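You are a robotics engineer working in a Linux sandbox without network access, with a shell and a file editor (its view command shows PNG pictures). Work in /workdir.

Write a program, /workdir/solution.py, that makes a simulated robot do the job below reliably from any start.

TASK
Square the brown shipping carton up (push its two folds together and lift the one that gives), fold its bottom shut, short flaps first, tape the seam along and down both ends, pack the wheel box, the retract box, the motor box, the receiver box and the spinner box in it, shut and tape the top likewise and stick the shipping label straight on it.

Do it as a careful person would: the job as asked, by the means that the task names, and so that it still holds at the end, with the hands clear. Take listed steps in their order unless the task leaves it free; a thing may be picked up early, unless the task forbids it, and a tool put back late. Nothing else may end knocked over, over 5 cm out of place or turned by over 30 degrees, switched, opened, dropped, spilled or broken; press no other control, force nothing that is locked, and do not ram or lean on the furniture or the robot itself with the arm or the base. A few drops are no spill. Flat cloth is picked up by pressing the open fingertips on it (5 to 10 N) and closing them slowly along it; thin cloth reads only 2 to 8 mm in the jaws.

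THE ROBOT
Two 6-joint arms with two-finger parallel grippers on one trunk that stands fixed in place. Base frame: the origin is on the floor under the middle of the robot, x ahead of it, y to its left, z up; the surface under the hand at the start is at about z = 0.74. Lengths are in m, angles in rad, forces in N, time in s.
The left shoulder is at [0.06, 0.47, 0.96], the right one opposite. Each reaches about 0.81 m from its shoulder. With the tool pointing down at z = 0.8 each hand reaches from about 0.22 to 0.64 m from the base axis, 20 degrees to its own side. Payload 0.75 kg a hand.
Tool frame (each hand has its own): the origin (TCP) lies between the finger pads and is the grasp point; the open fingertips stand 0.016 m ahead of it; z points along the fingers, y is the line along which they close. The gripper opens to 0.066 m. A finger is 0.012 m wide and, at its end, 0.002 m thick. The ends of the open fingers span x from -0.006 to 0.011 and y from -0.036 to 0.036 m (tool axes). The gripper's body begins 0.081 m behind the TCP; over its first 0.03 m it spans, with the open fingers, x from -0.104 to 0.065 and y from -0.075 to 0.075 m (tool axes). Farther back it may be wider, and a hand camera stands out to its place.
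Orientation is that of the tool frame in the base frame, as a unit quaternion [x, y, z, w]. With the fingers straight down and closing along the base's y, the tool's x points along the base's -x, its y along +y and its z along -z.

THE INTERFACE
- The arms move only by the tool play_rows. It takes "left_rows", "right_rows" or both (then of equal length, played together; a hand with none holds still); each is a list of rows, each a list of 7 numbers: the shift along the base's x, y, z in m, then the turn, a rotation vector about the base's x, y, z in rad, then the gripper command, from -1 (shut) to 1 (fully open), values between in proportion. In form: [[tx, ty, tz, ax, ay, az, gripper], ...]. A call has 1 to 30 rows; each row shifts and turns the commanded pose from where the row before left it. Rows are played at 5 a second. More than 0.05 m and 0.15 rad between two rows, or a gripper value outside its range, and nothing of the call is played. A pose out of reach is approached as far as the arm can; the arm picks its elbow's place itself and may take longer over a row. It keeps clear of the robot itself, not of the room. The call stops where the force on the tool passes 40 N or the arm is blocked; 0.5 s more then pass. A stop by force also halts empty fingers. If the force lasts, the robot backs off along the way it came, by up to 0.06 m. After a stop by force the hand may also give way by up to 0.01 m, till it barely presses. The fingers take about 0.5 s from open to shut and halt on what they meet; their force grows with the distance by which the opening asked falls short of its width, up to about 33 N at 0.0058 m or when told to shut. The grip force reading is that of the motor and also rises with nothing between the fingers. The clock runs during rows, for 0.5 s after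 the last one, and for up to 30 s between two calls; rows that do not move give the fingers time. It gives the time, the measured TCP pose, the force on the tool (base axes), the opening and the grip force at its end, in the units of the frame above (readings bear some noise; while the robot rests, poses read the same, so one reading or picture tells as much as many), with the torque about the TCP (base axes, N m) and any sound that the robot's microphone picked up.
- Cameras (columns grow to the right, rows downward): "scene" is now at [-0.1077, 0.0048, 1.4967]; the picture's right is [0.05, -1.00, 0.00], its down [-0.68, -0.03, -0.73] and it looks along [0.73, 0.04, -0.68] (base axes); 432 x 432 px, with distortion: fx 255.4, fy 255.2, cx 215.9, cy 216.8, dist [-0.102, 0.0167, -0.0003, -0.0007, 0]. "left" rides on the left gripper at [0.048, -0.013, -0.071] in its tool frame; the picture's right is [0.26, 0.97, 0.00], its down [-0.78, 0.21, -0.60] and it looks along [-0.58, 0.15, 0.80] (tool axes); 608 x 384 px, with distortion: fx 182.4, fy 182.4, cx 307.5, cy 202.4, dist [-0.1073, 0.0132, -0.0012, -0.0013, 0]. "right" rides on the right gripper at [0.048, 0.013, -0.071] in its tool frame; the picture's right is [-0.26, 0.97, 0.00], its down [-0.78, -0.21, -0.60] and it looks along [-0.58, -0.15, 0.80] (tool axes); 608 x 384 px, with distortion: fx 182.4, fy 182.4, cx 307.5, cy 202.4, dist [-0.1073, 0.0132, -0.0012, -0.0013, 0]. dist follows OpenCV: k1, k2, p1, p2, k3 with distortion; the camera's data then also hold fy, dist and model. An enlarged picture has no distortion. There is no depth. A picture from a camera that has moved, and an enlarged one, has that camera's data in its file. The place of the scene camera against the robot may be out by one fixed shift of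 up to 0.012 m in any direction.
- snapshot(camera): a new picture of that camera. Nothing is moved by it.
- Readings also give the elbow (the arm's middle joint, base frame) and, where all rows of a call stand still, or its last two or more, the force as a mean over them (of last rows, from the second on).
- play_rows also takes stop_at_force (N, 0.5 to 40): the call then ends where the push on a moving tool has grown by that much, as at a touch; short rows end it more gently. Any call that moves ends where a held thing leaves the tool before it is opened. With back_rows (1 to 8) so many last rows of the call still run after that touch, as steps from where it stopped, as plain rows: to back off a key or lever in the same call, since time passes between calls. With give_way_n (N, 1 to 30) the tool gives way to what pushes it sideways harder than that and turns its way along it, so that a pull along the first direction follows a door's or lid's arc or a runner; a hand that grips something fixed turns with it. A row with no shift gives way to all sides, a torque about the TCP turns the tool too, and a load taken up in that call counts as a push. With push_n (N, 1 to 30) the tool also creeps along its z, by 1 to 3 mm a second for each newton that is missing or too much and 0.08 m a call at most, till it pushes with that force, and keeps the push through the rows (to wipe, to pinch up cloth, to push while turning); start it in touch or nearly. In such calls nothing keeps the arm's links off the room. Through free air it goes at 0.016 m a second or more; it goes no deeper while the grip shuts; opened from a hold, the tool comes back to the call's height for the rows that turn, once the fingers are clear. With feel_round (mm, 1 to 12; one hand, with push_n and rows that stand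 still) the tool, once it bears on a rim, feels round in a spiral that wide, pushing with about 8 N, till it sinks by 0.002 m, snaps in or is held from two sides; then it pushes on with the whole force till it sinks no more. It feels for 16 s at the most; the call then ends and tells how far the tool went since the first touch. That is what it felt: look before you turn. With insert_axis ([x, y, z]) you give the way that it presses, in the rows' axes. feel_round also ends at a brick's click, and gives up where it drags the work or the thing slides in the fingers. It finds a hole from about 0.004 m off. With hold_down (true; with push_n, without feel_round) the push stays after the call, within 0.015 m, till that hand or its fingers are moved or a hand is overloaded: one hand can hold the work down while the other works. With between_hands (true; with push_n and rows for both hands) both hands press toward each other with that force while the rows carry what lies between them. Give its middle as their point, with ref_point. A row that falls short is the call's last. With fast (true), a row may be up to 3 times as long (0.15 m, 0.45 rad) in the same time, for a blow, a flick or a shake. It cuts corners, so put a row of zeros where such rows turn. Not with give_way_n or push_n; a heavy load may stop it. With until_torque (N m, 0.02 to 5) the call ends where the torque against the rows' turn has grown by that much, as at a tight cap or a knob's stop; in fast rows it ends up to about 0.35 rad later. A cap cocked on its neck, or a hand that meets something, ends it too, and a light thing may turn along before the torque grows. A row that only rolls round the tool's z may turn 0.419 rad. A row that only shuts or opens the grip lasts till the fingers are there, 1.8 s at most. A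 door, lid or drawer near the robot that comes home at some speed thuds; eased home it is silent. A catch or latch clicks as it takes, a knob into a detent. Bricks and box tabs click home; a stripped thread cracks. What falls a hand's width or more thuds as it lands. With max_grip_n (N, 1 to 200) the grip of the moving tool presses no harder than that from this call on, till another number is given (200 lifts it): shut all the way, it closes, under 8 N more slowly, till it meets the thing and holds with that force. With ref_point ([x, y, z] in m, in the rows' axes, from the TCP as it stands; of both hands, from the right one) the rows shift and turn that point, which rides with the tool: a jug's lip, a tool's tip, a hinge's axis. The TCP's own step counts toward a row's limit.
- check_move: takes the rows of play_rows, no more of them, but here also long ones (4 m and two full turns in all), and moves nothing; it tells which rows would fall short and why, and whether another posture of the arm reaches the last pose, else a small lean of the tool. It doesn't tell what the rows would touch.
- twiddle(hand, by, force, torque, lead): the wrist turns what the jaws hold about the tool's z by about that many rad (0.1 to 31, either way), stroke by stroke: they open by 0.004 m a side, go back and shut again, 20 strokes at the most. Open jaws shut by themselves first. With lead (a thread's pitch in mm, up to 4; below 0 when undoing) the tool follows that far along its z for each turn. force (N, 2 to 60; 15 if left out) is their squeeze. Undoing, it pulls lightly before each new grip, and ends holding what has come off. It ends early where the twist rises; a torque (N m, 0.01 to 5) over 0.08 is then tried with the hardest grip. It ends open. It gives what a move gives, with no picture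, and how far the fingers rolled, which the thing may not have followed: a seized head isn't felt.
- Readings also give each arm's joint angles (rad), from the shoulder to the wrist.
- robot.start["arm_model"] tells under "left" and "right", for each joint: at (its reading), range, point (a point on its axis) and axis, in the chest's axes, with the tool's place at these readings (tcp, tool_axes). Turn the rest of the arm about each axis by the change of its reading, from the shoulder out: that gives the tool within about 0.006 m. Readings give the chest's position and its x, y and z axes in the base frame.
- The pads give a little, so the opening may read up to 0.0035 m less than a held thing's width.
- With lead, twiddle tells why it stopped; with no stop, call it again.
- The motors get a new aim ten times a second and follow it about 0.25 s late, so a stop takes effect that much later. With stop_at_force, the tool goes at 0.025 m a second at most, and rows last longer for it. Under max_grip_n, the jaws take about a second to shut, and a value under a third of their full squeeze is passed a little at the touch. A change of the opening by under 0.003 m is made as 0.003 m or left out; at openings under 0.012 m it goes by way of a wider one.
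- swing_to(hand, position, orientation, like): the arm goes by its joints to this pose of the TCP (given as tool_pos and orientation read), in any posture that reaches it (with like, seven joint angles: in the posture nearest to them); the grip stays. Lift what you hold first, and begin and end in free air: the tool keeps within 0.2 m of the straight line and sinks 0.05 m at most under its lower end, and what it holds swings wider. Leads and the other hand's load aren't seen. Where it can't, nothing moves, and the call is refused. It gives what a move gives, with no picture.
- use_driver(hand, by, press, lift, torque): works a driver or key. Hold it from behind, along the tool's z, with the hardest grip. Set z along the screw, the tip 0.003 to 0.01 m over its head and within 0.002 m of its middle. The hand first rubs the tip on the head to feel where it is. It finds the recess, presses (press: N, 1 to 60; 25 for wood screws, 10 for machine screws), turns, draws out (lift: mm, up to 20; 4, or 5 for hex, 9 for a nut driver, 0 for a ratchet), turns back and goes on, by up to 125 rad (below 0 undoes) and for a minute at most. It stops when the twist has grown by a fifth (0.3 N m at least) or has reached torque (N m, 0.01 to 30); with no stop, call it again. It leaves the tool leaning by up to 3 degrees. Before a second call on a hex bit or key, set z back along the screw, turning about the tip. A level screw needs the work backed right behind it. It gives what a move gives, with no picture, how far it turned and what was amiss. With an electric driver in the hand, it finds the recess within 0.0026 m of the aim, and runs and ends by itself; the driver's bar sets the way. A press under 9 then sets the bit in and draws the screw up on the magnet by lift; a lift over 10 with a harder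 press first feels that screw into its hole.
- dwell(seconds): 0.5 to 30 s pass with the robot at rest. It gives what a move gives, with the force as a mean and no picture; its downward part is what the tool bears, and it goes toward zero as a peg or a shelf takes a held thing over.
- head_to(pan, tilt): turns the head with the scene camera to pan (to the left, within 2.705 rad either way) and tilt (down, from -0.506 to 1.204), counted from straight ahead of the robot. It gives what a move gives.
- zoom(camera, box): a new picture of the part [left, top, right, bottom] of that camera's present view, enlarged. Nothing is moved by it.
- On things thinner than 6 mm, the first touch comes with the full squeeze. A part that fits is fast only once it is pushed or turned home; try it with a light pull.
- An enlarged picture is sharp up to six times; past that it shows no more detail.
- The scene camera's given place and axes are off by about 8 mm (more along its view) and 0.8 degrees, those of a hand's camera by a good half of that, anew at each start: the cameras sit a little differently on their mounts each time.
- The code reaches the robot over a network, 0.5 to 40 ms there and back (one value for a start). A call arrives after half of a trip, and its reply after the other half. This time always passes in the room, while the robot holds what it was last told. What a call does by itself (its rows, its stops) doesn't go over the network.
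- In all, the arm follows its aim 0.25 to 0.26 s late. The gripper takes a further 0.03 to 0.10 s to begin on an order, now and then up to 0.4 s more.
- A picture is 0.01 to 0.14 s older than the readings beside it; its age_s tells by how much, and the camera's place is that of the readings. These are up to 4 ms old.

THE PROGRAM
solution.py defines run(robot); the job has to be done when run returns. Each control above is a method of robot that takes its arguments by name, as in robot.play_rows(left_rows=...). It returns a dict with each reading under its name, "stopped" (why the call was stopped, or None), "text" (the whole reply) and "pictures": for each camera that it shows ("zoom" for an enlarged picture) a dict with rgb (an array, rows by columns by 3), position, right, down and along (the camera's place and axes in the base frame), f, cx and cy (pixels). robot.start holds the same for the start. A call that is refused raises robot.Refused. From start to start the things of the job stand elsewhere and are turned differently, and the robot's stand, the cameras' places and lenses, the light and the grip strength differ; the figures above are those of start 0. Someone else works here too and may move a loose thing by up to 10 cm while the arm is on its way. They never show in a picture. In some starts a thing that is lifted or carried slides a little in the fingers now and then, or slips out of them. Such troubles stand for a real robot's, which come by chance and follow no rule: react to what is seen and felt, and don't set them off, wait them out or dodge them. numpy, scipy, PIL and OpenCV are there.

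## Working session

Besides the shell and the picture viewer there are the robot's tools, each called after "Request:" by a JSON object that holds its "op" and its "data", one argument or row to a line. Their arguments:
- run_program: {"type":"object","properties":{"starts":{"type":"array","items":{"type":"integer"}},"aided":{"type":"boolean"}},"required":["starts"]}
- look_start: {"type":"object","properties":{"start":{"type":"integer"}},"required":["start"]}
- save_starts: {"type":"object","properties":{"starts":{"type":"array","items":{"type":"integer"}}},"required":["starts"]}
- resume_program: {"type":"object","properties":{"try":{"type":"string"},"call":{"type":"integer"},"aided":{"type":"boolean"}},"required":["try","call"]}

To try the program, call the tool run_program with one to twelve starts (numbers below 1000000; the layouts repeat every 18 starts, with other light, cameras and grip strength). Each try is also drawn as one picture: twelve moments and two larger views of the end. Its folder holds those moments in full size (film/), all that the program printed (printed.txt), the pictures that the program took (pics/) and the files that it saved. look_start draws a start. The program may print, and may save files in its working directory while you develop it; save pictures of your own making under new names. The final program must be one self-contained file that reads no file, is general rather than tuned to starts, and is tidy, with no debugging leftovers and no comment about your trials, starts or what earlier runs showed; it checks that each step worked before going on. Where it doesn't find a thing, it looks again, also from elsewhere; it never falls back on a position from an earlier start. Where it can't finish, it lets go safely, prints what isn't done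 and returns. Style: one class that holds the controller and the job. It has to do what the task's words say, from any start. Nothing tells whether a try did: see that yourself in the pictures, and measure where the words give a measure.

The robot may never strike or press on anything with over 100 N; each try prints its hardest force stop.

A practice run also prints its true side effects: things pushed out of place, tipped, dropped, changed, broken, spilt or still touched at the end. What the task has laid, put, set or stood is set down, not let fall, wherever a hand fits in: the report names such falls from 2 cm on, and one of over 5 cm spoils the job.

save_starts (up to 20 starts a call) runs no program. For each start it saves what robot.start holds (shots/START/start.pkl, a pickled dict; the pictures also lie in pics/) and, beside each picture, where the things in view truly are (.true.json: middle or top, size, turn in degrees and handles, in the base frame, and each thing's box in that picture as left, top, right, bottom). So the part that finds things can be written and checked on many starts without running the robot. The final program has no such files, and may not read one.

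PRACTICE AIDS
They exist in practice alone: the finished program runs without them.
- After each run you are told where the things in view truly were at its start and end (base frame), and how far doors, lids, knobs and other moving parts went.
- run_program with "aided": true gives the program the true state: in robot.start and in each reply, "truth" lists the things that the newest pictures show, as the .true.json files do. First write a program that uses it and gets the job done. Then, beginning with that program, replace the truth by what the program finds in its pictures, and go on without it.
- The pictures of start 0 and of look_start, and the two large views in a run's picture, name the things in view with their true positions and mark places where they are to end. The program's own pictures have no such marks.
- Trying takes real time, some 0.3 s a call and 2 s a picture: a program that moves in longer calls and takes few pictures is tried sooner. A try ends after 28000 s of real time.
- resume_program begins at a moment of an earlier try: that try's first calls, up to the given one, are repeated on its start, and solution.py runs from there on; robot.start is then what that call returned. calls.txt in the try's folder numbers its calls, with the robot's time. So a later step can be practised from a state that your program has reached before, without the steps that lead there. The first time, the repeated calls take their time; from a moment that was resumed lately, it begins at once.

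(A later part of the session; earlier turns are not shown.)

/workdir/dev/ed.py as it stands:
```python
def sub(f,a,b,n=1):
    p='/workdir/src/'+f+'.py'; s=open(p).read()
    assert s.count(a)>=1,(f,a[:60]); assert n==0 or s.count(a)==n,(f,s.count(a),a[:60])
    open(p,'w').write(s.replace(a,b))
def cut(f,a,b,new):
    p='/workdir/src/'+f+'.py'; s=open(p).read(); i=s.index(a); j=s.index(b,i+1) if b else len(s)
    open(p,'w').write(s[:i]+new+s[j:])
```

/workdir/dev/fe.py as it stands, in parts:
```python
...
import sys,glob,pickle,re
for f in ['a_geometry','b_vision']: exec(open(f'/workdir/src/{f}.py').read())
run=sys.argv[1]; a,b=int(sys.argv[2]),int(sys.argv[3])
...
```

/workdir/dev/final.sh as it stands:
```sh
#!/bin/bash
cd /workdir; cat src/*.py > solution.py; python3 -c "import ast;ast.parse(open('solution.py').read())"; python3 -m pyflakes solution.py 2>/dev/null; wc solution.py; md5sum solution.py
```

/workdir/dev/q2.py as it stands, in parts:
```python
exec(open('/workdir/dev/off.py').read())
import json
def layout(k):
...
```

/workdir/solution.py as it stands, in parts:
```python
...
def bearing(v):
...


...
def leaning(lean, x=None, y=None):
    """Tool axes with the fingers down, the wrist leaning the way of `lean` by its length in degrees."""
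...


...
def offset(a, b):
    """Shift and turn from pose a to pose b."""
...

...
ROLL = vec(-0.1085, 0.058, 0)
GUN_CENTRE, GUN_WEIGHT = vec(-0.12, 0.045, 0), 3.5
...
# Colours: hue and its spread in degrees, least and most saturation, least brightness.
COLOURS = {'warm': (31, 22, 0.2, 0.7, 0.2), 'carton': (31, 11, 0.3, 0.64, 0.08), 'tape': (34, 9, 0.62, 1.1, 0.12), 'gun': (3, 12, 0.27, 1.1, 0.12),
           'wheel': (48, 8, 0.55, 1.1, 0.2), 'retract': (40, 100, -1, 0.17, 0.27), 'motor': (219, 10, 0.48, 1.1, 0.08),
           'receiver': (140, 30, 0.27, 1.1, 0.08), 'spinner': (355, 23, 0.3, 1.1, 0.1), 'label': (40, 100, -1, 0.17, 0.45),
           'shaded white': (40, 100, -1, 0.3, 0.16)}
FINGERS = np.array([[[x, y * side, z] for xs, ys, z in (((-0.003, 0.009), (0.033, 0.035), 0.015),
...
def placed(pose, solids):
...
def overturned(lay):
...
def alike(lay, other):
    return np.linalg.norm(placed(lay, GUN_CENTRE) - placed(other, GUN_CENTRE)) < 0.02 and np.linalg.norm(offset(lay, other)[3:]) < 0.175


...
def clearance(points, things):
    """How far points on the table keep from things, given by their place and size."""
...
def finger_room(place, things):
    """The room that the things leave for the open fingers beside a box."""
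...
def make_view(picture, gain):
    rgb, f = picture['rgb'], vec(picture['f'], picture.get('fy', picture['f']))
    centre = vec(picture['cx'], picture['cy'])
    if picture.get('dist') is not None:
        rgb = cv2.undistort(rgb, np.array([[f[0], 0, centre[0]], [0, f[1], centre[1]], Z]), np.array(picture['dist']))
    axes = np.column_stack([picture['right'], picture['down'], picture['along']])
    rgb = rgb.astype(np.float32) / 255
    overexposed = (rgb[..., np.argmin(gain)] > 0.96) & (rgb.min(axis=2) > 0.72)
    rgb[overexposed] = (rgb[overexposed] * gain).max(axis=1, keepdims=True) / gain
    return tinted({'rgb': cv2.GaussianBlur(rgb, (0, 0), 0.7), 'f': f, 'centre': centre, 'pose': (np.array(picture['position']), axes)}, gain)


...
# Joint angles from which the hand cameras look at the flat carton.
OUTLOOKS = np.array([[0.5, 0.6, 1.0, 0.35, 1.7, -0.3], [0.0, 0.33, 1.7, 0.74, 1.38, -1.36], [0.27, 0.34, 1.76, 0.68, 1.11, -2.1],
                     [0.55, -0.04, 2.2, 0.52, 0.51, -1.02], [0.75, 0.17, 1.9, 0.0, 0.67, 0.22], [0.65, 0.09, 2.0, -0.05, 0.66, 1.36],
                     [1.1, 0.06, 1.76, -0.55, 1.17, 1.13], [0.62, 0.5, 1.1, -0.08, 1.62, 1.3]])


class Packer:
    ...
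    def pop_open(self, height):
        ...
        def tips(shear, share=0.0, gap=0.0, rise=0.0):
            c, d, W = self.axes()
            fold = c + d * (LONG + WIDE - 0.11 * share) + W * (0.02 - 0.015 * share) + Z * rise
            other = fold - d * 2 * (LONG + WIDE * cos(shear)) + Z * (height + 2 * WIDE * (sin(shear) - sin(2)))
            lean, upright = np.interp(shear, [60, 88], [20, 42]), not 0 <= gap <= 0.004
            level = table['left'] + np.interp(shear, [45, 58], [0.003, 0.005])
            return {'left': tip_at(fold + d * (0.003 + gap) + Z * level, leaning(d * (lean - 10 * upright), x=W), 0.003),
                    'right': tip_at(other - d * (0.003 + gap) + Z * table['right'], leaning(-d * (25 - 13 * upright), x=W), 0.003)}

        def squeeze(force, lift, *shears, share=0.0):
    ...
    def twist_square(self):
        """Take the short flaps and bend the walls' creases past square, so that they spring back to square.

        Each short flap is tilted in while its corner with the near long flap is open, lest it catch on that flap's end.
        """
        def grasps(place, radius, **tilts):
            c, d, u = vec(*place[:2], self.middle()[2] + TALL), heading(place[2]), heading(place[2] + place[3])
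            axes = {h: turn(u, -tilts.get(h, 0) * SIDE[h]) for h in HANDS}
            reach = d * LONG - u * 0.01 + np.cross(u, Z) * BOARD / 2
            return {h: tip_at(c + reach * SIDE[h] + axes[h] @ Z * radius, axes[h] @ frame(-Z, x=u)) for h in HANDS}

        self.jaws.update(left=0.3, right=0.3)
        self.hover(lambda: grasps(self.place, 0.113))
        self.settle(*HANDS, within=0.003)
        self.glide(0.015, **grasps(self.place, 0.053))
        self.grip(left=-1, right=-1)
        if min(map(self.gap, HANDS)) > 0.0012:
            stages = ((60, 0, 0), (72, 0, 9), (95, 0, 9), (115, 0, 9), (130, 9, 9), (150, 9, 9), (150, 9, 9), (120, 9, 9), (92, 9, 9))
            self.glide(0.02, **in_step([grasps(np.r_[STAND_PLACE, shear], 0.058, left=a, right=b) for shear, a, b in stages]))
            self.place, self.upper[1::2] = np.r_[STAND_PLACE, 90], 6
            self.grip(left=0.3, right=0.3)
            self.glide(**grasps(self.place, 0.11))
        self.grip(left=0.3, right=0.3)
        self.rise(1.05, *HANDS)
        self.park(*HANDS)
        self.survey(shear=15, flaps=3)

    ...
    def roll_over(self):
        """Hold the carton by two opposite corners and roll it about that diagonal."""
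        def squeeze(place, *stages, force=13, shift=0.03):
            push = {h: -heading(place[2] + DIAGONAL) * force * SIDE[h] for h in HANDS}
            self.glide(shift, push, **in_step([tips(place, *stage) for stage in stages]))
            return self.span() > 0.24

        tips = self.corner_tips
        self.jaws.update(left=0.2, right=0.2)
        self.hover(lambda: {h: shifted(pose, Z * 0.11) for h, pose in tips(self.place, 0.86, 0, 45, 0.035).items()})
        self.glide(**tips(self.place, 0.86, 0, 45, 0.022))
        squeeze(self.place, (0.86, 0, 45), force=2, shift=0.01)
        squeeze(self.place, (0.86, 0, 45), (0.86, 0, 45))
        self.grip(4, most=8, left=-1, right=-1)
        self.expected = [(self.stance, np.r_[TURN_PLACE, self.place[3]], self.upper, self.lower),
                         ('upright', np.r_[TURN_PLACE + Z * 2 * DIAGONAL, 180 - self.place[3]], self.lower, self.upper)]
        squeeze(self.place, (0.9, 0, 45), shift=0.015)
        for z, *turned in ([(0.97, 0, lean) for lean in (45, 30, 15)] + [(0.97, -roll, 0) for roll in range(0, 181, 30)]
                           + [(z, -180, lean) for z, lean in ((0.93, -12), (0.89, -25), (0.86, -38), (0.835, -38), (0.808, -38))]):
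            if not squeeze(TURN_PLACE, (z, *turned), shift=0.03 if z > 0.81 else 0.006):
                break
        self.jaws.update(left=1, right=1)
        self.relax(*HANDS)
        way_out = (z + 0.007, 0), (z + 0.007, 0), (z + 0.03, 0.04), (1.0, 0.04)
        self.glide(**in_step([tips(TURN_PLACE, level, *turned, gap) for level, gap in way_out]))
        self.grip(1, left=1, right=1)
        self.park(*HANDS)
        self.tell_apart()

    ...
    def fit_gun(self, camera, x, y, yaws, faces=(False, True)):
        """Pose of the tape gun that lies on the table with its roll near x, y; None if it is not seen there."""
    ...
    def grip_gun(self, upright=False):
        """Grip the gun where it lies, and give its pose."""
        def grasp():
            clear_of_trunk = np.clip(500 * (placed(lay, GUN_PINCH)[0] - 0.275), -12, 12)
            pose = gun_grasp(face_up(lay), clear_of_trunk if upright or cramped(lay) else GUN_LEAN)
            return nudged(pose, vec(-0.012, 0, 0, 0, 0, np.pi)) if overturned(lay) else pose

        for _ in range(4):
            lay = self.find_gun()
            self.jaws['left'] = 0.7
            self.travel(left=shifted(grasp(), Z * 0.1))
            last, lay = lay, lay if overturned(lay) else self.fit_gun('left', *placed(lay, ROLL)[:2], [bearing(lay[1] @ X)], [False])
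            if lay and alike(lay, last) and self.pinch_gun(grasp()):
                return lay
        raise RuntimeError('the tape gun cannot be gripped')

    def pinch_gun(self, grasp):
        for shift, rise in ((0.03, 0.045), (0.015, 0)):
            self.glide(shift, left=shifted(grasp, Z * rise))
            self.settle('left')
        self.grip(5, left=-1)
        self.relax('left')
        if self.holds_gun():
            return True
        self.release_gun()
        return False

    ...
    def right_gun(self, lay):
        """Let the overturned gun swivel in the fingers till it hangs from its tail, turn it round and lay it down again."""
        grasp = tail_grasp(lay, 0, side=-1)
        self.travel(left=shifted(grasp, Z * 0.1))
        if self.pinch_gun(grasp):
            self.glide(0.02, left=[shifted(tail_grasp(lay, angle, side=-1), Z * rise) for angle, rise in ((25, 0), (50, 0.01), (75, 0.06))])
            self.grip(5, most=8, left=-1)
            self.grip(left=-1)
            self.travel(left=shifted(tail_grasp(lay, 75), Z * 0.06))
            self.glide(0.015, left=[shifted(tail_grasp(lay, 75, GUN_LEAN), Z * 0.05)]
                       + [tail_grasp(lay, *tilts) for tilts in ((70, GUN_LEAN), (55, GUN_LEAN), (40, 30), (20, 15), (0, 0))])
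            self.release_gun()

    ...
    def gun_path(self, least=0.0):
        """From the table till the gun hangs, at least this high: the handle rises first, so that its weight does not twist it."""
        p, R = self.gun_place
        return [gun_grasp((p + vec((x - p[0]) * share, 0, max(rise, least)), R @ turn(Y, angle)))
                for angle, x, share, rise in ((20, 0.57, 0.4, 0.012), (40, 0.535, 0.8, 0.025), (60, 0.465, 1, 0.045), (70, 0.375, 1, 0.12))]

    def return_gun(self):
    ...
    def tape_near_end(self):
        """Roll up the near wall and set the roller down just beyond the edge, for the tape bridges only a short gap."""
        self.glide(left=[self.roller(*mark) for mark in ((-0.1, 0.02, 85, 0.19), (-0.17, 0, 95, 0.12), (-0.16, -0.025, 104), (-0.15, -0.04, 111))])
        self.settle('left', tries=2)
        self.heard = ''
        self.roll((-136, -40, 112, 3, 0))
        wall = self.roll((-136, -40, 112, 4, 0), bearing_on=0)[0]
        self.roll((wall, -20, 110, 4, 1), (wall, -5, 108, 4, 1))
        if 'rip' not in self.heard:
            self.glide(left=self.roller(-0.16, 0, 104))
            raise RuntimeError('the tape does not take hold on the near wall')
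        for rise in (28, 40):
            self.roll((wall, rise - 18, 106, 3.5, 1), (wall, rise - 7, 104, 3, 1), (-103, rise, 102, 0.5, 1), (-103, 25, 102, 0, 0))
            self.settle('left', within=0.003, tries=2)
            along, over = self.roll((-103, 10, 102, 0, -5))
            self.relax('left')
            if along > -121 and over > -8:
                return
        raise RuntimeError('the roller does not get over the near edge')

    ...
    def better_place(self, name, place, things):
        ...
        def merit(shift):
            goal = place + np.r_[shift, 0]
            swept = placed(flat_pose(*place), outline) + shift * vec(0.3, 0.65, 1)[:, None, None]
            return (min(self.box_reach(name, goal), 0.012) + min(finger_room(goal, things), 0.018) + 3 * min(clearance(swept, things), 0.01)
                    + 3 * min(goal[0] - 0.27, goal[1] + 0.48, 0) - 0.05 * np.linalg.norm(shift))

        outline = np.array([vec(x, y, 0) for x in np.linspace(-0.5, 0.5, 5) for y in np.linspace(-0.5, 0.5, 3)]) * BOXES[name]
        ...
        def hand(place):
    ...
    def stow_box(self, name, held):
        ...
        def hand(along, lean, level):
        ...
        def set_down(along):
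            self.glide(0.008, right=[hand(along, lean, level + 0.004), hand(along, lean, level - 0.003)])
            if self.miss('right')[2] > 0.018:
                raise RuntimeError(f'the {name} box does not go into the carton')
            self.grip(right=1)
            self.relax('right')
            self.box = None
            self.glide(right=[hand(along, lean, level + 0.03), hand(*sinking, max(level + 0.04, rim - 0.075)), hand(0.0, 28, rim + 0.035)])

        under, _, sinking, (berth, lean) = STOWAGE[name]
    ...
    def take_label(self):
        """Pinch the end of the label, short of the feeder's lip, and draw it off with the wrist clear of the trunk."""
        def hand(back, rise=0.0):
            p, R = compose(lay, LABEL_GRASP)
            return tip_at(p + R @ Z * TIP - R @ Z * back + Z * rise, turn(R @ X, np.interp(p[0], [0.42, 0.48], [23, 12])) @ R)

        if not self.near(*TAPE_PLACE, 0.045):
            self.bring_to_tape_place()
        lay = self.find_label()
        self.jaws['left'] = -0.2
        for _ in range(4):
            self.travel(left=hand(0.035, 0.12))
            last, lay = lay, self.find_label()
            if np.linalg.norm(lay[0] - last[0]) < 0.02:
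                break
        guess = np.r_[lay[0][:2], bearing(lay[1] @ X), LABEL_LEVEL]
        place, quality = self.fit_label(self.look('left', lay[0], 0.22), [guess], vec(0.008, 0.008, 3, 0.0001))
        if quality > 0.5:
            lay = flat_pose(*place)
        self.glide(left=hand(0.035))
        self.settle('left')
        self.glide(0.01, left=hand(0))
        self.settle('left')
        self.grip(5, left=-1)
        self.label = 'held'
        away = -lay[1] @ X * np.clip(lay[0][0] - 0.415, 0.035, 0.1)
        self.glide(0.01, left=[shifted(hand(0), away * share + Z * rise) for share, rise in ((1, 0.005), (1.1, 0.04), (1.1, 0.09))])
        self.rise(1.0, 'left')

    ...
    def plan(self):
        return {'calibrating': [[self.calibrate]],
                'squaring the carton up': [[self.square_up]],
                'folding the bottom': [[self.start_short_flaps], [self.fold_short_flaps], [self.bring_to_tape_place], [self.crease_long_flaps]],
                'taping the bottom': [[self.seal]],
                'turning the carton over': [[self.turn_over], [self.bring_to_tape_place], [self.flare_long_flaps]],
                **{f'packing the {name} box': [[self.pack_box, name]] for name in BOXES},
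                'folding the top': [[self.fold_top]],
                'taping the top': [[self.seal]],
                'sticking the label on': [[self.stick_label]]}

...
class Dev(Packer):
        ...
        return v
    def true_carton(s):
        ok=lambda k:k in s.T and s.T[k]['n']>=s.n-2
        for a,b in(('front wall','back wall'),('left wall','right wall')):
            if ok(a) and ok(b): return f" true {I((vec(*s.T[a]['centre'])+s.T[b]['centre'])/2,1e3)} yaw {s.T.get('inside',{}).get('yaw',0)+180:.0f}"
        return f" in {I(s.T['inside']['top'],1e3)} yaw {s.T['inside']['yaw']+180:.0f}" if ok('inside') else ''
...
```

```bash
cd /workdir && cat > /tmp/wrap.py <<'EOF'
exec(open('dev/ed.py').read())
sub('b_vision', """COLOURS = {'warm': (31, 22, 0.2, 0.7, 0.2), 'carton': (31, 11, 0.3, 0.64, 0.08), 'tape': (34, 9, 0.62, 1.1, 0.12), 'gun': (3, 12, 0.27, 1.1, 0.12),
           'wheel': (48, 8, 0.55, 1.1, 0.2), 'retract': (40, 100, -1, 0.17, 0.27), 'motor': (219, 10, 0.48, 1.1, 0.08),
           'receiver': (140, 30, 0.27, 1.1, 0.08), 'spinner': (355, 23, 0.3, 1.1, 0.1), 'label': (40, 100, -1, 0.17, 0.45),
           'shaded white': (40, 100, -1, 0.3, 0.16)}""",
"""COLOURS = {'warm': (31, 22, 0.2, 0.7, 0.2), 'carton': (31, 11, 0.3, 0.64, 0.08), 'tape': (34, 9, 0.62, 1.1, 0.12),
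           'gun': (3, 12, 0.27, 1.1, 0.12), 'wheel': (48, 8, 0.55, 1.1, 0.2), 'retract': (40, 100, -1, 0.17, 0.27),
           'motor': (219, 10, 0.48, 1.1, 0.08), 'receiver': (140, 30, 0.27, 1.1, 0.08), 'spinner': (355, 23, 0.3, 1.1, 0.1),
           'label': (40, 100, -1, 0.17, 0.45), 'shaded white': (40, 100, -1, 0.3, 0.16)}""")
sub('b_vision', "    return np.linalg.norm(placed(lay, GUN_CENTRE) - placed(other, GUN_CENTRE)) < 0.02 and np.linalg.norm(offset(lay, other)[3:]) < 0.175",
 "    return (np.linalg.norm(placed(lay, GUN_CENTRE) - placed(other, GUN_CENTRE)) < 0.02\n            and np.linalg.norm(offset(lay, other)[3:]) < 0.175)")
sub('b_vision', "'f': f, 'centre': centre, 'pose': (np.array(picture['position']), axes)}, gain)",
 "'f': f, 'centre': centre,\n                   'pose': (np.array(picture['position']), axes)}, gain)")
sub('c_arms', """OUTLOOKS = np.array([[0.5, 0.6, 1.0, 0.35, 1.7, -0.3], [0.0, 0.33, 1.7, 0.74, 1.38, -1.36], [0.27, 0.34, 1.76, 0.68, 1.11, -2.1],
                     [0.55, -0.04, 2.2, 0.52, 0.51, -1.02], [0.75, 0.17, 1.9, 0.0, 0.67, 0.22], [0.65, 0.09, 2.0, -0.05, 0.66, 1.36],
                     [1.1, 0.06, 1.76, -0.55, 1.17, 1.13], [0.62, 0.5, 1.1, -0.08, 1.62, 1.3]])""",
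"""OUTLOOKS = np.array([[0.5, 0.6, 1.0, 0.35, 1.7, -0.3], [0.0, 0.33, 1.7, 0.74, 1.38, -1.36],
                     [0.27, 0.34, 1.76, 0.68, 1.11, -2.1], [0.55, -0.04, 2.2, 0.52, 0.51, -1.02],
                     [0.75, 0.17, 1.9, 0.0, 0.67, 0.22], [0.65, 0.09, 2.0, -0.05, 0.66, 1.36],
                     [1.1, 0.06, 1.76, -0.55, 1.17, 1.13], [0.62, 0.5, 1.1, -0.08, 1.62, 1.3]])""")
sub('e_carton', "Z * table['right'], leaning(-d * (25 - 13 * upright), x=W), 0.003)}", "Z * table['right'],\n                                    leaning(-d * (25 - 13 * upright), x=W), 0.003)}")
sub('e_carton', "(130, 9, 9), (150, 9, 9), (150, 9, 9), (120, 9, 9), (92, 9, 9))", "(130, 9, 9),\n                      (150, 9, 9), (150, 9, 9), (120, 9, 9), (92, 9, 9))")
sub('e_carton', "for z, lean in ((0.93, -12), (0.89, -25), (0.86, -38), (0.835, -38), (0.808, -38))]):",
 "for z, lean in ((0.93, -12), (0.89, -25), (0.86, -38),\n                                                               (0.835, -38), (0.808, -38))]):")
sub('f_tape', "lay if overturned(lay) else self.fit_gun('left', *placed(lay, ROLL)[:2], [bearing(lay[1] @ X)], [False])",
 "(lay if overturned(lay)\n                              else self.fit_gun('left', *placed(lay, ROLL)[:2], [bearing(lay[1] @ X)], [False]))")
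sub('f_tape', "Z * rise) for angle, rise in ((25, 0), (50, 0.01), (75, 0.06))])", "Z * rise)\n                                   for angle, rise in ((25, 0), (50, 0.01), (75, 0.06))])")
sub('f_tape', "(40, 0.535, 0.8, 0.025), (60, 0.465, 1, 0.045)", "(40, 0.535, 0.8, 0.025),\n                                              (60, 0.465, 1, 0.045)")
sub('f_tape', "(-0.17, 0, 95, 0.12), (-0.16, -0.025, 104)", "(-0.17, 0, 95, 0.12),\n                                                         (-0.16, -0.025, 104)")
sub('f_tape', "(wall, rise - 7, 104, 3, 1), (-103, rise, 102, 0.5, 1)", "(wall, rise - 7, 104, 3, 1),\n                      (-103, rise, 102, 0.5, 1)")
sub('g_pack', "min(finger_room(goal, things), 0.018) + 3 * min(clearance(swept, things), 0.01)\n", "min(finger_room(goal, things), 0.018)\n                    + 3 * min(clearance(swept, things), 0.01)\n")
sub('g_pack', "rim - 0.075)), hand(0.0, 28, rim + 0.035)])", "rim - 0.075)),\n                              hand(0.0, 28, rim + 0.035)])")
sub('h_label', "Z * rise) for share, rise in ((1, 0.005), (1.1, 0.04), (1.1, 0.09))])", "Z * rise)\n                               for share, rise in ((1, 0.005), (1.1, 0.04), (1.1, 0.09))])")
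sub('y_job', "[self.fold_short_flaps], [self.bring_to_tape_place], [self.crease_long_flaps]],", "[self.fold_short_flaps],\n                                       [self.bring_to_tape_place], [self.crease_long_flaps]],")
EOF
python3 /tmp/wrap.py && bash dev/final.sh && cat src_135/*.py > /tmp/old.py && python3 -c "
import ast
print(ast.dump(ast.parse(open('/tmp/old.py').read()))==ast.dump(ast.parse(open('solution.py').read())))"; awk 'length>130' solution.py | wc -l; grep -n "truth\|open(\|pickle\|imwrite\|\.save" solution.py; grep -c '^class ' solution.py; head -30 solution.py
```

```text
 1951 11774 96129 solution.py
cc76c16c52286b3888a5e8d96820aca8  solution.py
True
0
872:    def pop_open(self, height):
1019:                self.pop_open(next(heights))
1
"""Set up a flat shipping carton, tape its bottom, pack five boxes in it, tape its top and label it.

Things are found by laying models of their outlines on the pictures. The joints are soft, so moves are planned
in joint angles, with leads for friction and load, after the joints' errors have been measured with the cameras.
A pose is a pair of position and rotation matrix in the base frame. Angles are in degrees, but those of joints in rad.
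"""
import itertools
import re

import cv2
import numpy as np
from scipy.ndimage import gaussian_filter, map_coordinates, maximum_filter
from scipy.optimize import least_squares
from scipy.spatial.transform import Rotation

HANDS = ('left', 'right')
CAMERAS = ('scene',) + HANDS
SIDE = {'left': 1, 'right': -1}
X, Y, Z = np.eye(3)
TABLE = 0.74

# Arm: joint limits, stiffness (N m/rad) and the lag that friction causes (rad).
LOW = np.array([-3.054, -1.815, 0.035, -3.054, -1.833, -3.054])
HIGH = np.array([3.054, 1.222, 3.107, 3.054, 2.199, 3.054])
STIFFNESS = np.array([50.0, 250.0, 240.0, 70.0, 40.0, 10.0])
FRICTION = np.array([0.002, 0.012, 0.006, 0.004, 0.005, 0.004])
MAX_TRIM = np.array([0.16, 0.07, 0.05, 0.08, 0.12, 0.25])
TIP = 0.016
```

Request:
{"op": "run_program", "data": {
  "starts": [120,121,122,123,124,125,126,127,128,129,130,131],
  "aided": false
}}

```text
start 120: the program ran to its end; ended at 956 s after 813 calls; force stops 0; side effects: none; picture: runs/136_start120/film.png
truly, at the start (base frame, m): wheel box middle [0.387, -0.462, 0.755], turned -27.0 degrees; brown shipping carton inside top [0.29, 0.105, 0.828], turned -90.0 degrees; retract box middle [0.231, -0.355, 0.756], turned 2.0 degrees; motor box middle [0.498, -0.326, 0.76], turned -81.0 degrees; receiver box middle [0.389, -0.304, 0.752], turned -64.0 degrees; spinner box middle [0.539, -0.421, 0.761], turned -114.0 degrees; shipping label middle [0.42, 0.465, 0.815], turned -90.0 degrees; brown shipping carton left wall middle [0.335, 0.14, 0.749], turned to 2.0 degrees (shut 90.0, open 0.0); brown shipping carton left top flap middle [0.425, 0.14, 0.749], turned to 0.0 degrees (shut 90.0, open 0.0); brown shipping carton left bottom flap middle [0.245, 0.14,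 0.749], turned to 0.0 degrees (shut 90.0, open 0.0); brown shipping carton back wall middle [0.335, -0.065, 0.752], turned to 178.0 degrees (shut 90.0, open 0.0); brown shipping carton front top flap middle [0.429, 0.105, 0.742], turned to 0.0 degrees (shut 90.0, open 0.0); brown shipping carton front bottom flap middle [0.241, 0.105, 0.742], turned to 0.0 degrees (shut 90.0, open 0.0); brown shipping carton back top flap middle [0.429, -0.065, 0.752], turned to 0.0 degrees (shut 90.0, open 0.0); brown shipping carton back bottom flap middle [0.241, -0.065, 0.752], turned to 0.0 degrees (shut 90.0, open 0.0); red tape gun middle [0.354, 0.33, 0.769], turned 0.0 degrees
truly, at the end (base frame, m): brown shipping carton middle [0.413, -0.011, 0.792], turned -139.0 degrees; shipping label middle [0.322, 0.089, 0.845], turned -49.0 degrees; red tape gun middle [0.35, 0.329, 0.769], turned 3.0 degrees; label feeder middle [0.446, 0.465, 0.777], turned -90.0 degrees; brown shipping carton back top flap middle [0.332, 0.091, 0.843], turned to 89.4 degrees (shut 90.0, open 0.0); brown shipping carton left top flap middle [0.417, 0.109, 0.839], turned to 89.7 degrees (shut 90.0, open 0.0); brown shipping carton back wall middle [0.303, 0.124, 0.792], turned to 88.2 degrees (shut 90.0, open 0.0); brown shipping carton left wall middle [0.45, 0.136, 0.792], turned to 91.8 degrees (shut 90.0, open 0.0); brown shipping carton front top flap middle [0.385, 0.022, 0.843], turned to 89.9 degrees (shut 90.0, open 0.0); brown shipping carton left bottom flap middle [0.417, 0.109, 0.745], turned to 89.7 degrees (shut 90.0, open 0.0); black banana plug middle [0.521, -0.591, 0.746], turned 180.0 degrees; brown shipping carton right top flap middle [0.299, 0.004, 0.838], turned to 91.5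 degrees (shut 90.0, open 0.0)
truly, parts that move: brown shipping carton left wall turns from 90 (shut) to 0 (open) degrees: 2 at the start, 2 to 102.9 on the way, 91.8 at the end; brown shipping carton left top flap turns from 90 (shut) to 0 (open) degrees: 0 at the start, -1.3 to 93.9 on the way, 89.7 at the end; brown shipping carton left bottom flap turns from 90 (shut) to 0 (open) degrees: 0 at the start, -1 to 172 on the way, 89.7 at the end; brown shipping carton back wall turns from 90 (shut) to 0 (open) degrees: 178 at the start, 77.1 to 178 on the way, 88.2 at the end; brown shipping carton front top flap turns from 90 (shut) to 0 (open) degrees: 0 at the start, -39.9 to 90.3 on the way, 89.9 at the end; brown shipping carton front bottom flap turns from 90 (shut) to 0 (open) degrees: 0 at the start, -3.3 to 90.4 on the way, 90 at the end; brown shipping carton back top flap turns from 90 (shut) to 0 (open) degrees: 0 at the start, -40.2 to 90.3 on the way, 89.4 at the end; brown shipping carton back bottom flap turns from 90 (shut) to 0 (open) degrees: 0 at the start, -14 to 90.4 on the way, 90 at the end
The carton is packed, taped and labelled.

start 121: the program ran to its end; ended at 912 s after 790 calls; force stops 0; side effects: none; picture: runs/136_start121/film.png
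truly, at the start (base frame, m): wheel box middle [0.692, -0.271, 0.755], turned -71.0 degrees; brown shipping carton inside top [0.34, 0.057, 0.828], turned -81.0 degrees; retract box middle [0.377, -0.396, 0.756], turned 126.0 degrees; motor box middle [0.325, -0.28, 0.76], turned -90.0 degrees; receiver box middle [0.568, -0.316, 0.752], turned 123.0 degrees; spinner box middle [0.442, -0.284, 0.761], turned 74.0 degrees; shipping label middle [0.603, 0.473, 0.815], turned -88.0 degrees; brown shipping carton left bottom flap middle [0.289, 0.084, 0.749], turned to 0.0 degrees (shut 90.0, open 0.0); brown shipping carton front bottom flap middle [0.291, 0.049, 0.742], turned to 0.0 degrees (shut 90.0, open 0.0); brown shipping carton left wall middle [0.378, 0.098, 0.749], turned to 2.0 degrees (shut 90.0, open 0.0); brown shipping carton left top flap middle [0.467, 0.113, 0.749], turned to 0.0 degrees (shut 90.0, open 0.0); brown shipping carton back bottom flap middle [0.318, -0.119, 0.752], turned to 0.0 degrees (shut 90.0, open 0.0); brown shipping carton front top flap middle [0.476, 0.079, 0.742], turned to 0.0 degrees (shut 90.0, open 0.0); brown shipping carton back wall middle [0.411, -0.104, 0.752], turned to 178.0 degrees (shut 90.0, open 0.0); brown shipping carton right bottom flap middle [0.328, -0.153, 0.745], turned to -0.0 degrees (shut 90.0, open 0.0); brown shipping carton right wall middle [0.417, -0.139, 0.745], turned to 2.0 degrees (shut 90.0, open 0.0)
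truly, at the end (base frame, m): brown shipping carton middle [0.415, -0.018, 0.792], turned -140.0 degrees; shipping label middle [0.333, 0.086, 0.845], turned -50.0 degrees; red tape gun middle [0.479, 0.329, 0.769], turned 6.0 degrees; brown shipping carton back top flap middle [0.337, 0.086, 0.843], turned to 90.1 degrees (shut 90.0, open 0.0); brown shipping carton left top flap middle [0.422, 0.102, 0.839], turned to 89.9 degrees (shut 90.0, open 0.0); brown shipping carton back wall middle [0.309, 0.12, 0.792], turned to 88.1 degrees (shut 90.0, open 0.0); brown shipping carton left wall middle [0.456, 0.129, 0.792], turned to 91.9 degrees (shut 90.0, open 0.0); brown shipping carton front top flap middle [0.388, 0.015, 0.843], turned to 90.2 degrees (shut 90.0, open 0.0); label feeder middle [0.629, 0.474, 0.777], turned -88.0 degrees; brown shipping carton left bottom flap middle [0.422, 0.102, 0.745], turned to 89.7 degrees (shut 90.0, open 0.0); brown shipping carton right top flap middle [0.302, 0.0, 0.838], turned to 91.8 degrees (shut 90.0, open 0.0)
truly, parts that move: brown shipping carton left bottom flap turns from 90 (shut) to 0 (open) degrees: 0 at the start, 0 to 169.3 on the way, 89.7 at the end; brown shipping carton front bottom flap turns from 90 (shut) to 0 (open) degrees: 0 at the start, -3.3 to 90.3 on the way, 90 at the end; brown shipping carton left wall turns from 90 (shut) to 0 (open) degrees: 2 at the start, 2 to 97.5 on the way, 91.9 at the end; brown shipping carton left top flap turns from 90 (shut) to 0 (open) degrees: 0 at the start, -1.3 to 93.6 on the way, 89.9 at the end; brown shipping carton back bottom flap turns from 90 (shut) to 0 (open) degrees: 0 at the start, -15 to 90.3 on the way, 90 at the end; brown shipping carton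 front top flap turns from 90 (shut) to 0 (open) degrees: 0 at the start, -37.9 to 90.3 on the way, 90.2 at the end; brown shipping carton back wall turns from 90 (shut) to 0 (open) degrees: 178 at the start, 82.5 to 178 on the way, 88.1 at the end; brown shipping carton right bottom flap turns from 90 (shut) to 0 (open) degrees: -0 at the start, -0 to 167.6 on the way, 89.7 at the end
The carton is packed, taped and labelled.

start 122: the program ran to its end; ended at 913 s after 798 calls; force stops 0; side effects: none; picture: runs/136_start122/film.png
truly, at the start (base frame, m): wheel box middle [0.687, -0.331, 0.755], turned -75.0 degrees; brown shipping carton inside top [0.364, 0.153, 0.828], turned -100.0 degrees; retract box middle [0.446, -0.229, 0.756], turned 6.0 degrees; motor box middle [0.293, -0.252, 0.76], turned 60.0 degrees; receiver box middle [0.674, -0.125, 0.752], turned -156.0 degrees; spinner box middle [0.575, -0.251, 0.761], turned 3.0 degrees; shipping label middle [0.461, 0.518, 0.815], turned -89.0 degrees; brown shipping carton left bottom flap middle [0.326, 0.196, 0.749], turned to 0.0 degrees (shut 90.0, open 0.0); brown shipping carton front bottom flap middle [0.316, 0.162, 0.742], turned to 0.0 degrees (shut 90.0, open 0.0); brown shipping carton left wall middle [0.414, 0.18, 0.749], turned to 2.0 degrees (shut 90.0, open 0.0); brown shipping carton back bottom flap middle [0.285, -0.005, 0.752], turned to 0.0 degrees (shut 90.0, open 0.0); brown shipping carton left top flap middle [0.503, 0.163, 0.749], turned to 0.0 degrees (shut 90.0, open 0.0); brown shipping carton back wall middle [0.377, -0.022, 0.752], turned to 178.0 degrees (shut 90.0, open 0.0); brown shipping carton front top flap middle [0.5, 0.128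, 0.742], turned to 0.0 degrees (shut 90.0, open 0.0); red tape gun middle [0.449, 0.364, 0.769], turned 2.0 degrees; brown shipping carton right wall middle [0.371, -0.057, 0.745], turned to 2.0 degrees (shut 90.0, open 0.0)
truly, at the end (base frame, m): brown shipping carton middle [0.41, -0.021, 0.792], turned -143.0 degrees; receiver box middle [0.421, 0.093, 0.821], turned -142.0 degrees; shipping label middle [0.33, 0.084, 0.845], turned -53.0 degrees; red tape gun middle [0.449, 0.363, 0.769], turned 2.0 degrees; label feeder middle [0.487, 0.519, 0.777], turned -89.0 degrees; brown shipping carton back top flap middle [0.336, 0.087, 0.843], turned to 89.9 degrees (shut 90.0, open 0.0); brown shipping carton left top flap middle [0.422, 0.099, 0.839], turned to 89.7 degrees (shut 90.0, open 0.0); brown shipping carton back wall middle [0.31, 0.121, 0.792], turned to 88.1 degrees (shut 90.0, open 0.0); brown shipping carton left wall middle [0.457, 0.124, 0.792], turned to 91.9 degrees (shut 90.0, open 0.0); brown shipping carton front top flap middle [0.384, 0.014, 0.843], turned to 90.0 degrees (shut 90.0, open 0.0); brown shipping carton left bottom flap middle [0.422, 0.099, 0.745], turned to 89.7 degrees (shut 90.0, open 0.0); brown shipping carton right top flap middle [0.298, 0.001, 0.838], turned to 91.9 degrees (shut 90.0, open 0.0)
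truly, parts that move: brown shipping carton left bottom flap turns from 90 (shut) to 0 (open) degrees: 0 at the start, -0.1 to 172 on the way, 89.7 at the end; brown shipping carton front bottom flap turns from 90 (shut) to 0 (open) degrees: 0 at the start, -3.3 to 90.3 on the way, 90 at the end; brown shipping carton left wall turns from 90 (shut) to 0 (open) degrees: 2 at the start, 2 to 99 on the way, 91.9 at the end; brown shipping carton back bottom flap turns from 90 (shut) to 0 (open) degrees: 0 at the start, -24.9 to 90.3 on the way, 90 at the end; brown shipping carton left top flap turns from 90 (shut) to 0 (open) degrees: 0 at the start, -0.9 to 93.8 on the way, 89.7 at the end; brown shipping carton back wall turns from 90 (shut) to 0 (open) degrees: 178 at the start, 81 to 178 on the way, 88.1 at the end; brown shipping carton front top flap turns from 90 (shut) to 0 (open) degrees: 0 at the start, -43.1 to 90.3 on the way, 90 at the end; brown shipping carton right wall turns from 90 (shut) to 0 (open) degrees: 2 at the start, 2 to 92.2 on the way, 91.9 at the end
The carton is packed, taped and labelled.

start 123: the program ran to its end; ended at 909 s after 785 calls; force stops 0; side effects: none; picture: runs/136_start123/film.png
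truly, at the start (base frame, m): wheel box middle [0.603, -0.449, 0.755], turned 115.0 degrees; brown shipping carton inside top [0.39, 0.105, 0.828], turned -90.0 degrees; retract box middle [0.655, -0.1, 0.756], turned -97.0 degrees; motor box middle [0.487, -0.468, 0.76], turned 5.0 degrees; receiver box middle [0.469, -0.363, 0.752], turned 10.0 degrees; spinner box middle [0.64, -0.219, 0.761], turned 136.0 degrees; shipping label middle [0.52, 0.465, 0.815], turned -90.0 degrees; brown shipping carton back wall middle [0.435, -0.065, 0.752], turned to 178.0 degrees (shut 90.0, open 0.0); brown shipping carton back bottom flap middle [0.341, -0.065, 0.752], turned to 0.0 degrees (shut 90.0, open 0.0); brown shipping carton back top flap middle [0.529, -0.065, 0.752], turned to 0.0 degrees (shut 90.0, open 0.0); brown shipping carton left bottom flap middle [0.345, 0.14, 0.749], turned to 0.0 degrees (shut 90.0, open 0.0); brown shipping carton front bottom flap middle [0.341, 0.105, 0.742], turned to 0.0 degrees (shut 90.0, open 0.0); brown shipping carton left wall middle [0.435, 0.14, 0.749], turned to 2.0 degrees (shut 90.0, open 0.0); brown shipping carton left top flap middle [0.525, 0.14, 0.749], turned to 0.0 degrees (shut 90.0, open 0.0); brown shipping carton front top flap middle [0.529, 0.105, 0.742], turned to 0.0 degrees (shut 90.0, open 0.0); red tape gun middle [0.454, 0.33, 0.769], turned 0.0 degrees
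truly, at the end (base frame, m): brown shipping carton middle [0.423, -0.006, 0.792], turned -138.0 degrees; retract box middle [0.425, 0.108, 0.793], turned -139.0 degrees; shipping label middle [0.339, 0.094, 0.845], turned -48.0 degrees; red tape gun middle [0.454, 0.326, 0.769], turned 3.0 degrees; brown shipping carton back top flap middle [0.341, 0.096, 0.843], turned to 89.8 degrees (shut 90.0, open 0.0); brown shipping carton left top flap middle [0.426, 0.115, 0.839], turned to 89.7 degrees (shut 90.0, open 0.0); brown shipping carton back wall middle [0.313, 0.128, 0.792], turned to 88.1 degrees (shut 90.0, open 0.0); label feeder middle [0.546, 0.465, 0.777], turned -90.0 degrees; brown shipping carton left wall middle [0.459, 0.142, 0.792], turned to 91.9 degrees (shut 90.0, open 0.0); brown shipping carton front top flap middle [0.395, 0.027, 0.843], turned to 89.8 degrees (shut 90.0, open 0.0); brown shipping carton left bottom flap middle [0.426, 0.115, 0.745], turned to 89.7 degrees (shut 90.0, open 0.0); brown shipping carton right top flap middle [0.31, 0.008, 0.838], turned to 91.6 degrees (shut 90.0, open 0.0)
truly, parts that move: brown shipping carton back wall turns from 90 (shut) to 0 (open) degrees: 178 at the start, 83.2 to 178 on the way, 88.1 at the end; brown shipping carton back bottom flap turns from 90 (shut) to 0 (open) degrees: 0 at the start, -7.7 to 90.3 on the way, 90 at the end; brown shipping carton back top flap turns from 90 (shut) to 0 (open) degrees: 0 at the start, -37.3 to 90.3 on the way, 89.8 at the end; brown shipping carton left bottom flap turns from 90 (shut) to 0 (open) degrees: 0 at the start, -0.3 to 171.2 on the way, 89.7 at the end; brown shipping carton front bottom flap turns from 90 (shut) to 0 (open) degrees: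 0 at the start, -3.3 to 90.3 on the way, 90 at the end; brown shipping carton left wall turns from 90 (shut) to 0 (open) degrees: 2 at the start, 2 to 96.8 on the way, 91.9 at the end; brown shipping carton left top flap turns from 90 (shut) to 0 (open) degrees: 0 at the start, -1.3 to 94 on the way, 89.7 at the end; brown shipping carton front top flap turns from 90 (shut) to 0 (open) degrees: 0 at the start, -41.9 to 90.3 on the way, 89.8 at the end
The carton is packed, taped and labelled.

start 124: the program ran to its end; ended at 969 s after 818 calls; force stops 0; side effects: none; picture: runs/136_start124/film.png
truly, at the start (base frame, m): wheel box middle [0.563, -0.391, 0.755], turned -118.0 degrees; brown shipping carton inside top [0.361, 0.058, 0.828], turned -76.0 degrees; retract box middle [0.438, -0.317, 0.756], turned -31.0 degrees; motor box middle [0.324, -0.295, 0.76], turned -142.0 degrees; receiver box middle [0.249, -0.422, 0.752], turned 96.0 degrees; spinner box middle [0.329, -0.392, 0.761], turned 13.0 degrees; shipping label middle [0.419, 0.468, 0.815], turned -91.0 degrees; brown shipping carton left bottom flap middle [0.309, 0.081, 0.749], turned to 0.0 degrees (shut 90.0, open 0.0); brown shipping carton front bottom flap middle [0.314, 0.046, 0.742], turned to 0.0 degrees (shut 90.0, open 0.0); brown shipping carton left wall middle [0.396, 0.103, 0.749], turned to 2.0 degrees (shut 90.0, open 0.0); brown shipping carton back bottom flap middle [0.356, -0.119, 0.752], turned to 0.0 degrees (shut 90.0, open 0.0); brown shipping carton back wall middle [0.447, -0.095, 0.752], turned to 178.0 degrees (shut 90.0, open 0.0); brown shipping carton left top flap middle [0.483, 0.126, 0.749], turned to 0.0 degrees (shut 90.0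, open 0.0); brown shipping carton back top flap middle [0.538, -0.072, 0.752], turned to 0.0 degrees (shut 90.0, open 0.0); brown shipping carton front top flap middle [0.496, 0.093, 0.742], turned to 0.0 degrees (shut 90.0, open 0.0); red tape gun middle [0.395, 0.316, 0.769], turned 5.0 degrees
truly, at the end (base frame, m): brown shipping carton middle [0.41, -0.008, 0.792], turned -141.0 degrees; shipping label middle [0.326, 0.092, 0.847], turned -51.0 degrees; red tape gun middle [0.392, 0.327, 0.769], turned 6.0 degrees; label feeder middle [0.445, 0.468, 0.777], turned -91.0 degrees; brown shipping carton back top flap middle [0.331, 0.097, 0.845], turned to 87.7 degrees (shut 90.0, open 0.0); brown shipping carton left top flap middle [0.417, 0.112, 0.839], turned to 89.7 degrees (shut 90.0, open 0.0); brown shipping carton back wall middle [0.304, 0.13, 0.792], turned to 88.1 degrees (shut 90.0, open 0.0); brown shipping carton left wall middle [0.451, 0.138, 0.792], turned to 91.9 degrees (shut 90.0, open 0.0); brown shipping carton front top flap middle [0.382, 0.025, 0.845], turned to 87.5 degrees (shut 90.0, open 0.0); brown shipping carton left bottom flap middle [0.417, 0.112, 0.745], turned to 89.7 degrees (shut 90.0, open 0.0); black banana plug middle [0.521, -0.591, 0.746], turned 180.0 degrees; brown shipping carton right top flap middle [0.297, 0.01, 0.838], turned to 91.7 degrees (shut 90.0, open 0.0)
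truly, parts that move: brown shipping carton left bottom flap turns from 90 (shut) to 0 (open) degrees: 0 at the start, -0.4 to 172 on the way, 89.7 at the end; brown shipping carton front bottom flap turns from 90 (shut) to 0 (open) degrees: 0 at the start, -3.4 to 90.3 on the way, 90 at the end; brown shipping carton left wall turns from 90 (shut) to 0 (open) degrees: 2 at the start, 2 to 102.3 on the way, 91.9 at the end; brown shipping carton back bottom flap turns from 90 (shut) to 0 (open) degrees: 0 at the start, -12.1 to 90.3 on the way, 90 at the end; brown shipping carton back wall turns from 90 (shut) to 0 (open) degrees: 178 at the start, 77.7 to 178 on the way, 88.1 at the end; brown shipping carton left top flap turns from 90 (shut) to 0 (open) degrees: 0 at the start, -1.8 to 93.9 on the way, 89.7 at the end; brown shipping carton back top flap turns from 90 (shut) to 0 (open) degrees: 0 at the start, -41.5 to 90.3 on the way, 87.7 at the end; brown shipping carton front top flap turns from 90 (shut) to 0 (open) degrees: 0 at the start, -36.8 to 90.3 on the way, 87.5 at the end
The carton is packed, taped and labelled.

start 125: the program ran to its end; ended at 940 s after 801 calls; force stops 0; side effects: none; picture: runs/136_start125/film.png
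truly, at the start (base frame, m): wheel box middle [0.505, -0.445, 0.755], turned -90.0 degrees; brown shipping carton inside top [0.415, 0.075, 0.828], turned -86.0 degrees; retract box middle [0.636, -0.419, 0.756], turned -150.0 degrees; motor box middle [0.294, -0.353, 0.76], turned -139.0 degrees; receiver box middle [0.66, -0.156, 0.752], turned -22.0 degrees; spinner box middle [0.678, -0.291, 0.761], turned 34.0 degrees; shipping label middle [0.52, 0.465, 0.815], turned -90.0 degrees; brown shipping carton left bottom flap middle [0.368, 0.107, 0.749], turned to 0.0 degrees (shut 90.0, open 0.0); brown shipping carton front bottom flap middle [0.366, 0.072, 0.742], turned to 0.0 degrees (shut 90.0, open 0.0); brown shipping carton left wall middle [0.457, 0.113, 0.749], turned to 2.0 degrees (shut 90.0, open 0.0); brown shipping carton back bottom flap middle [0.377, -0.097, 0.752], turned to 0.0 degrees (shut 90.0, open 0.0); brown shipping carton left top flap middle [0.547, 0.119, 0.749], turned to 0.0 degrees (shut 90.0, open 0.0); brown shipping carton front top flap middle [0.553, 0.084, 0.742], turned to 0.0 degrees (shut 90.0, open 0.0); brown shipping carton back wall middle [0.471, -0.091, 0.752], turned to 178.0 degrees (shut 90.0, open 0.0); brown shipping carton right bottom flap middle [0.383, -0.132, 0.745], turned to -0.0 degrees (shut 90.0, open 0.0); red tape gun middle [0.454, 0.33, 0.769], turned 0.0 degrees
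truly, at the end (base frame, m): brown shipping carton middle [0.409, -0.02, 0.792], turned -141.0 degrees; receiver box middle [0.413, 0.092, 0.821], turned 39.0 degrees; shipping label middle [0.323, 0.081, 0.846], turned -51.0 degrees; red tape gun middle [0.453, 0.336, 0.769], turned 4.0 degrees; brown shipping carton back top flap middle [0.332, 0.085, 0.844], turned to 89.3 degrees (shut 90.0, open 0.0); label feeder middle [0.546, 0.465, 0.777], turned -90.0 degrees; brown shipping carton left top flap middle [0.418, 0.1, 0.839], turned to 89.7 degrees (shut 90.0, open 0.0); brown shipping carton back wall middle [0.305, 0.119, 0.792], turned to 88.0 degrees (shut 90.0, open 0.0); brown shipping carton left wall middle [0.452, 0.125, 0.792], turned to 92.0 degrees (shut 90.0, open 0.0); brown shipping carton front top flap middle [0.382, 0.013, 0.843], turned to 90.0 degrees (shut 90.0, open 0.0); brown shipping carton left bottom flap middle [0.418, 0.1, 0.745], turned to 89.7 degrees (shut 90.0, open 0.0); brown shipping carton right top flap middle [0.297, -0.001, 0.838], turned to 91.9 degrees (shut 90.0, open 0.0)
truly, parts that move: brown shipping carton left bottom flap turns from 90 (shut) to 0 (open) degrees: 0 at the start, -0.1 to 170.8 on the way, 89.7 at the end; brown shipping carton front bottom flap turns from 90 (shut) to 0 (open) degrees: 0 at the start, -3.4 to 90.3 on the way, 90 at the end; brown shipping carton left wall turns from 90 (shut) to 0 (open) degrees: 2 at the start, 2 to 104.6 on the way, 92 at the end; brown shipping carton back bottom flap turns from 90 (shut) to 0 (open) degrees: 0 at the start, -14.9 to 90.3 on the way, 90 at the end; brown shipping carton left top flap turns from 90 (shut) to 0 (open) degrees: 0 at the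 start, -1.7 to 93.6 on the way, 89.7 at the end; brown shipping carton front top flap turns from 90 (shut) to 0 (open) degrees: 0 at the start, -40.6 to 90.3 on the way, 90 at the end; brown shipping carton back wall turns from 90 (shut) to 0 (open) degrees: 178 at the start, 75.4 to 178 on the way, 88 at the end; brown shipping carton right bottom flap turns from 90 (shut) to 0 (open) degrees: -0 at the start, -0.9 to 169.4 on the way, 89.7 at the end
The carton is packed, taped and labelled.

start 126: the program ran to its end; ended at 907 s after 791 calls; force stops 0; side effects: none; picture: runs/136_start126/film.png
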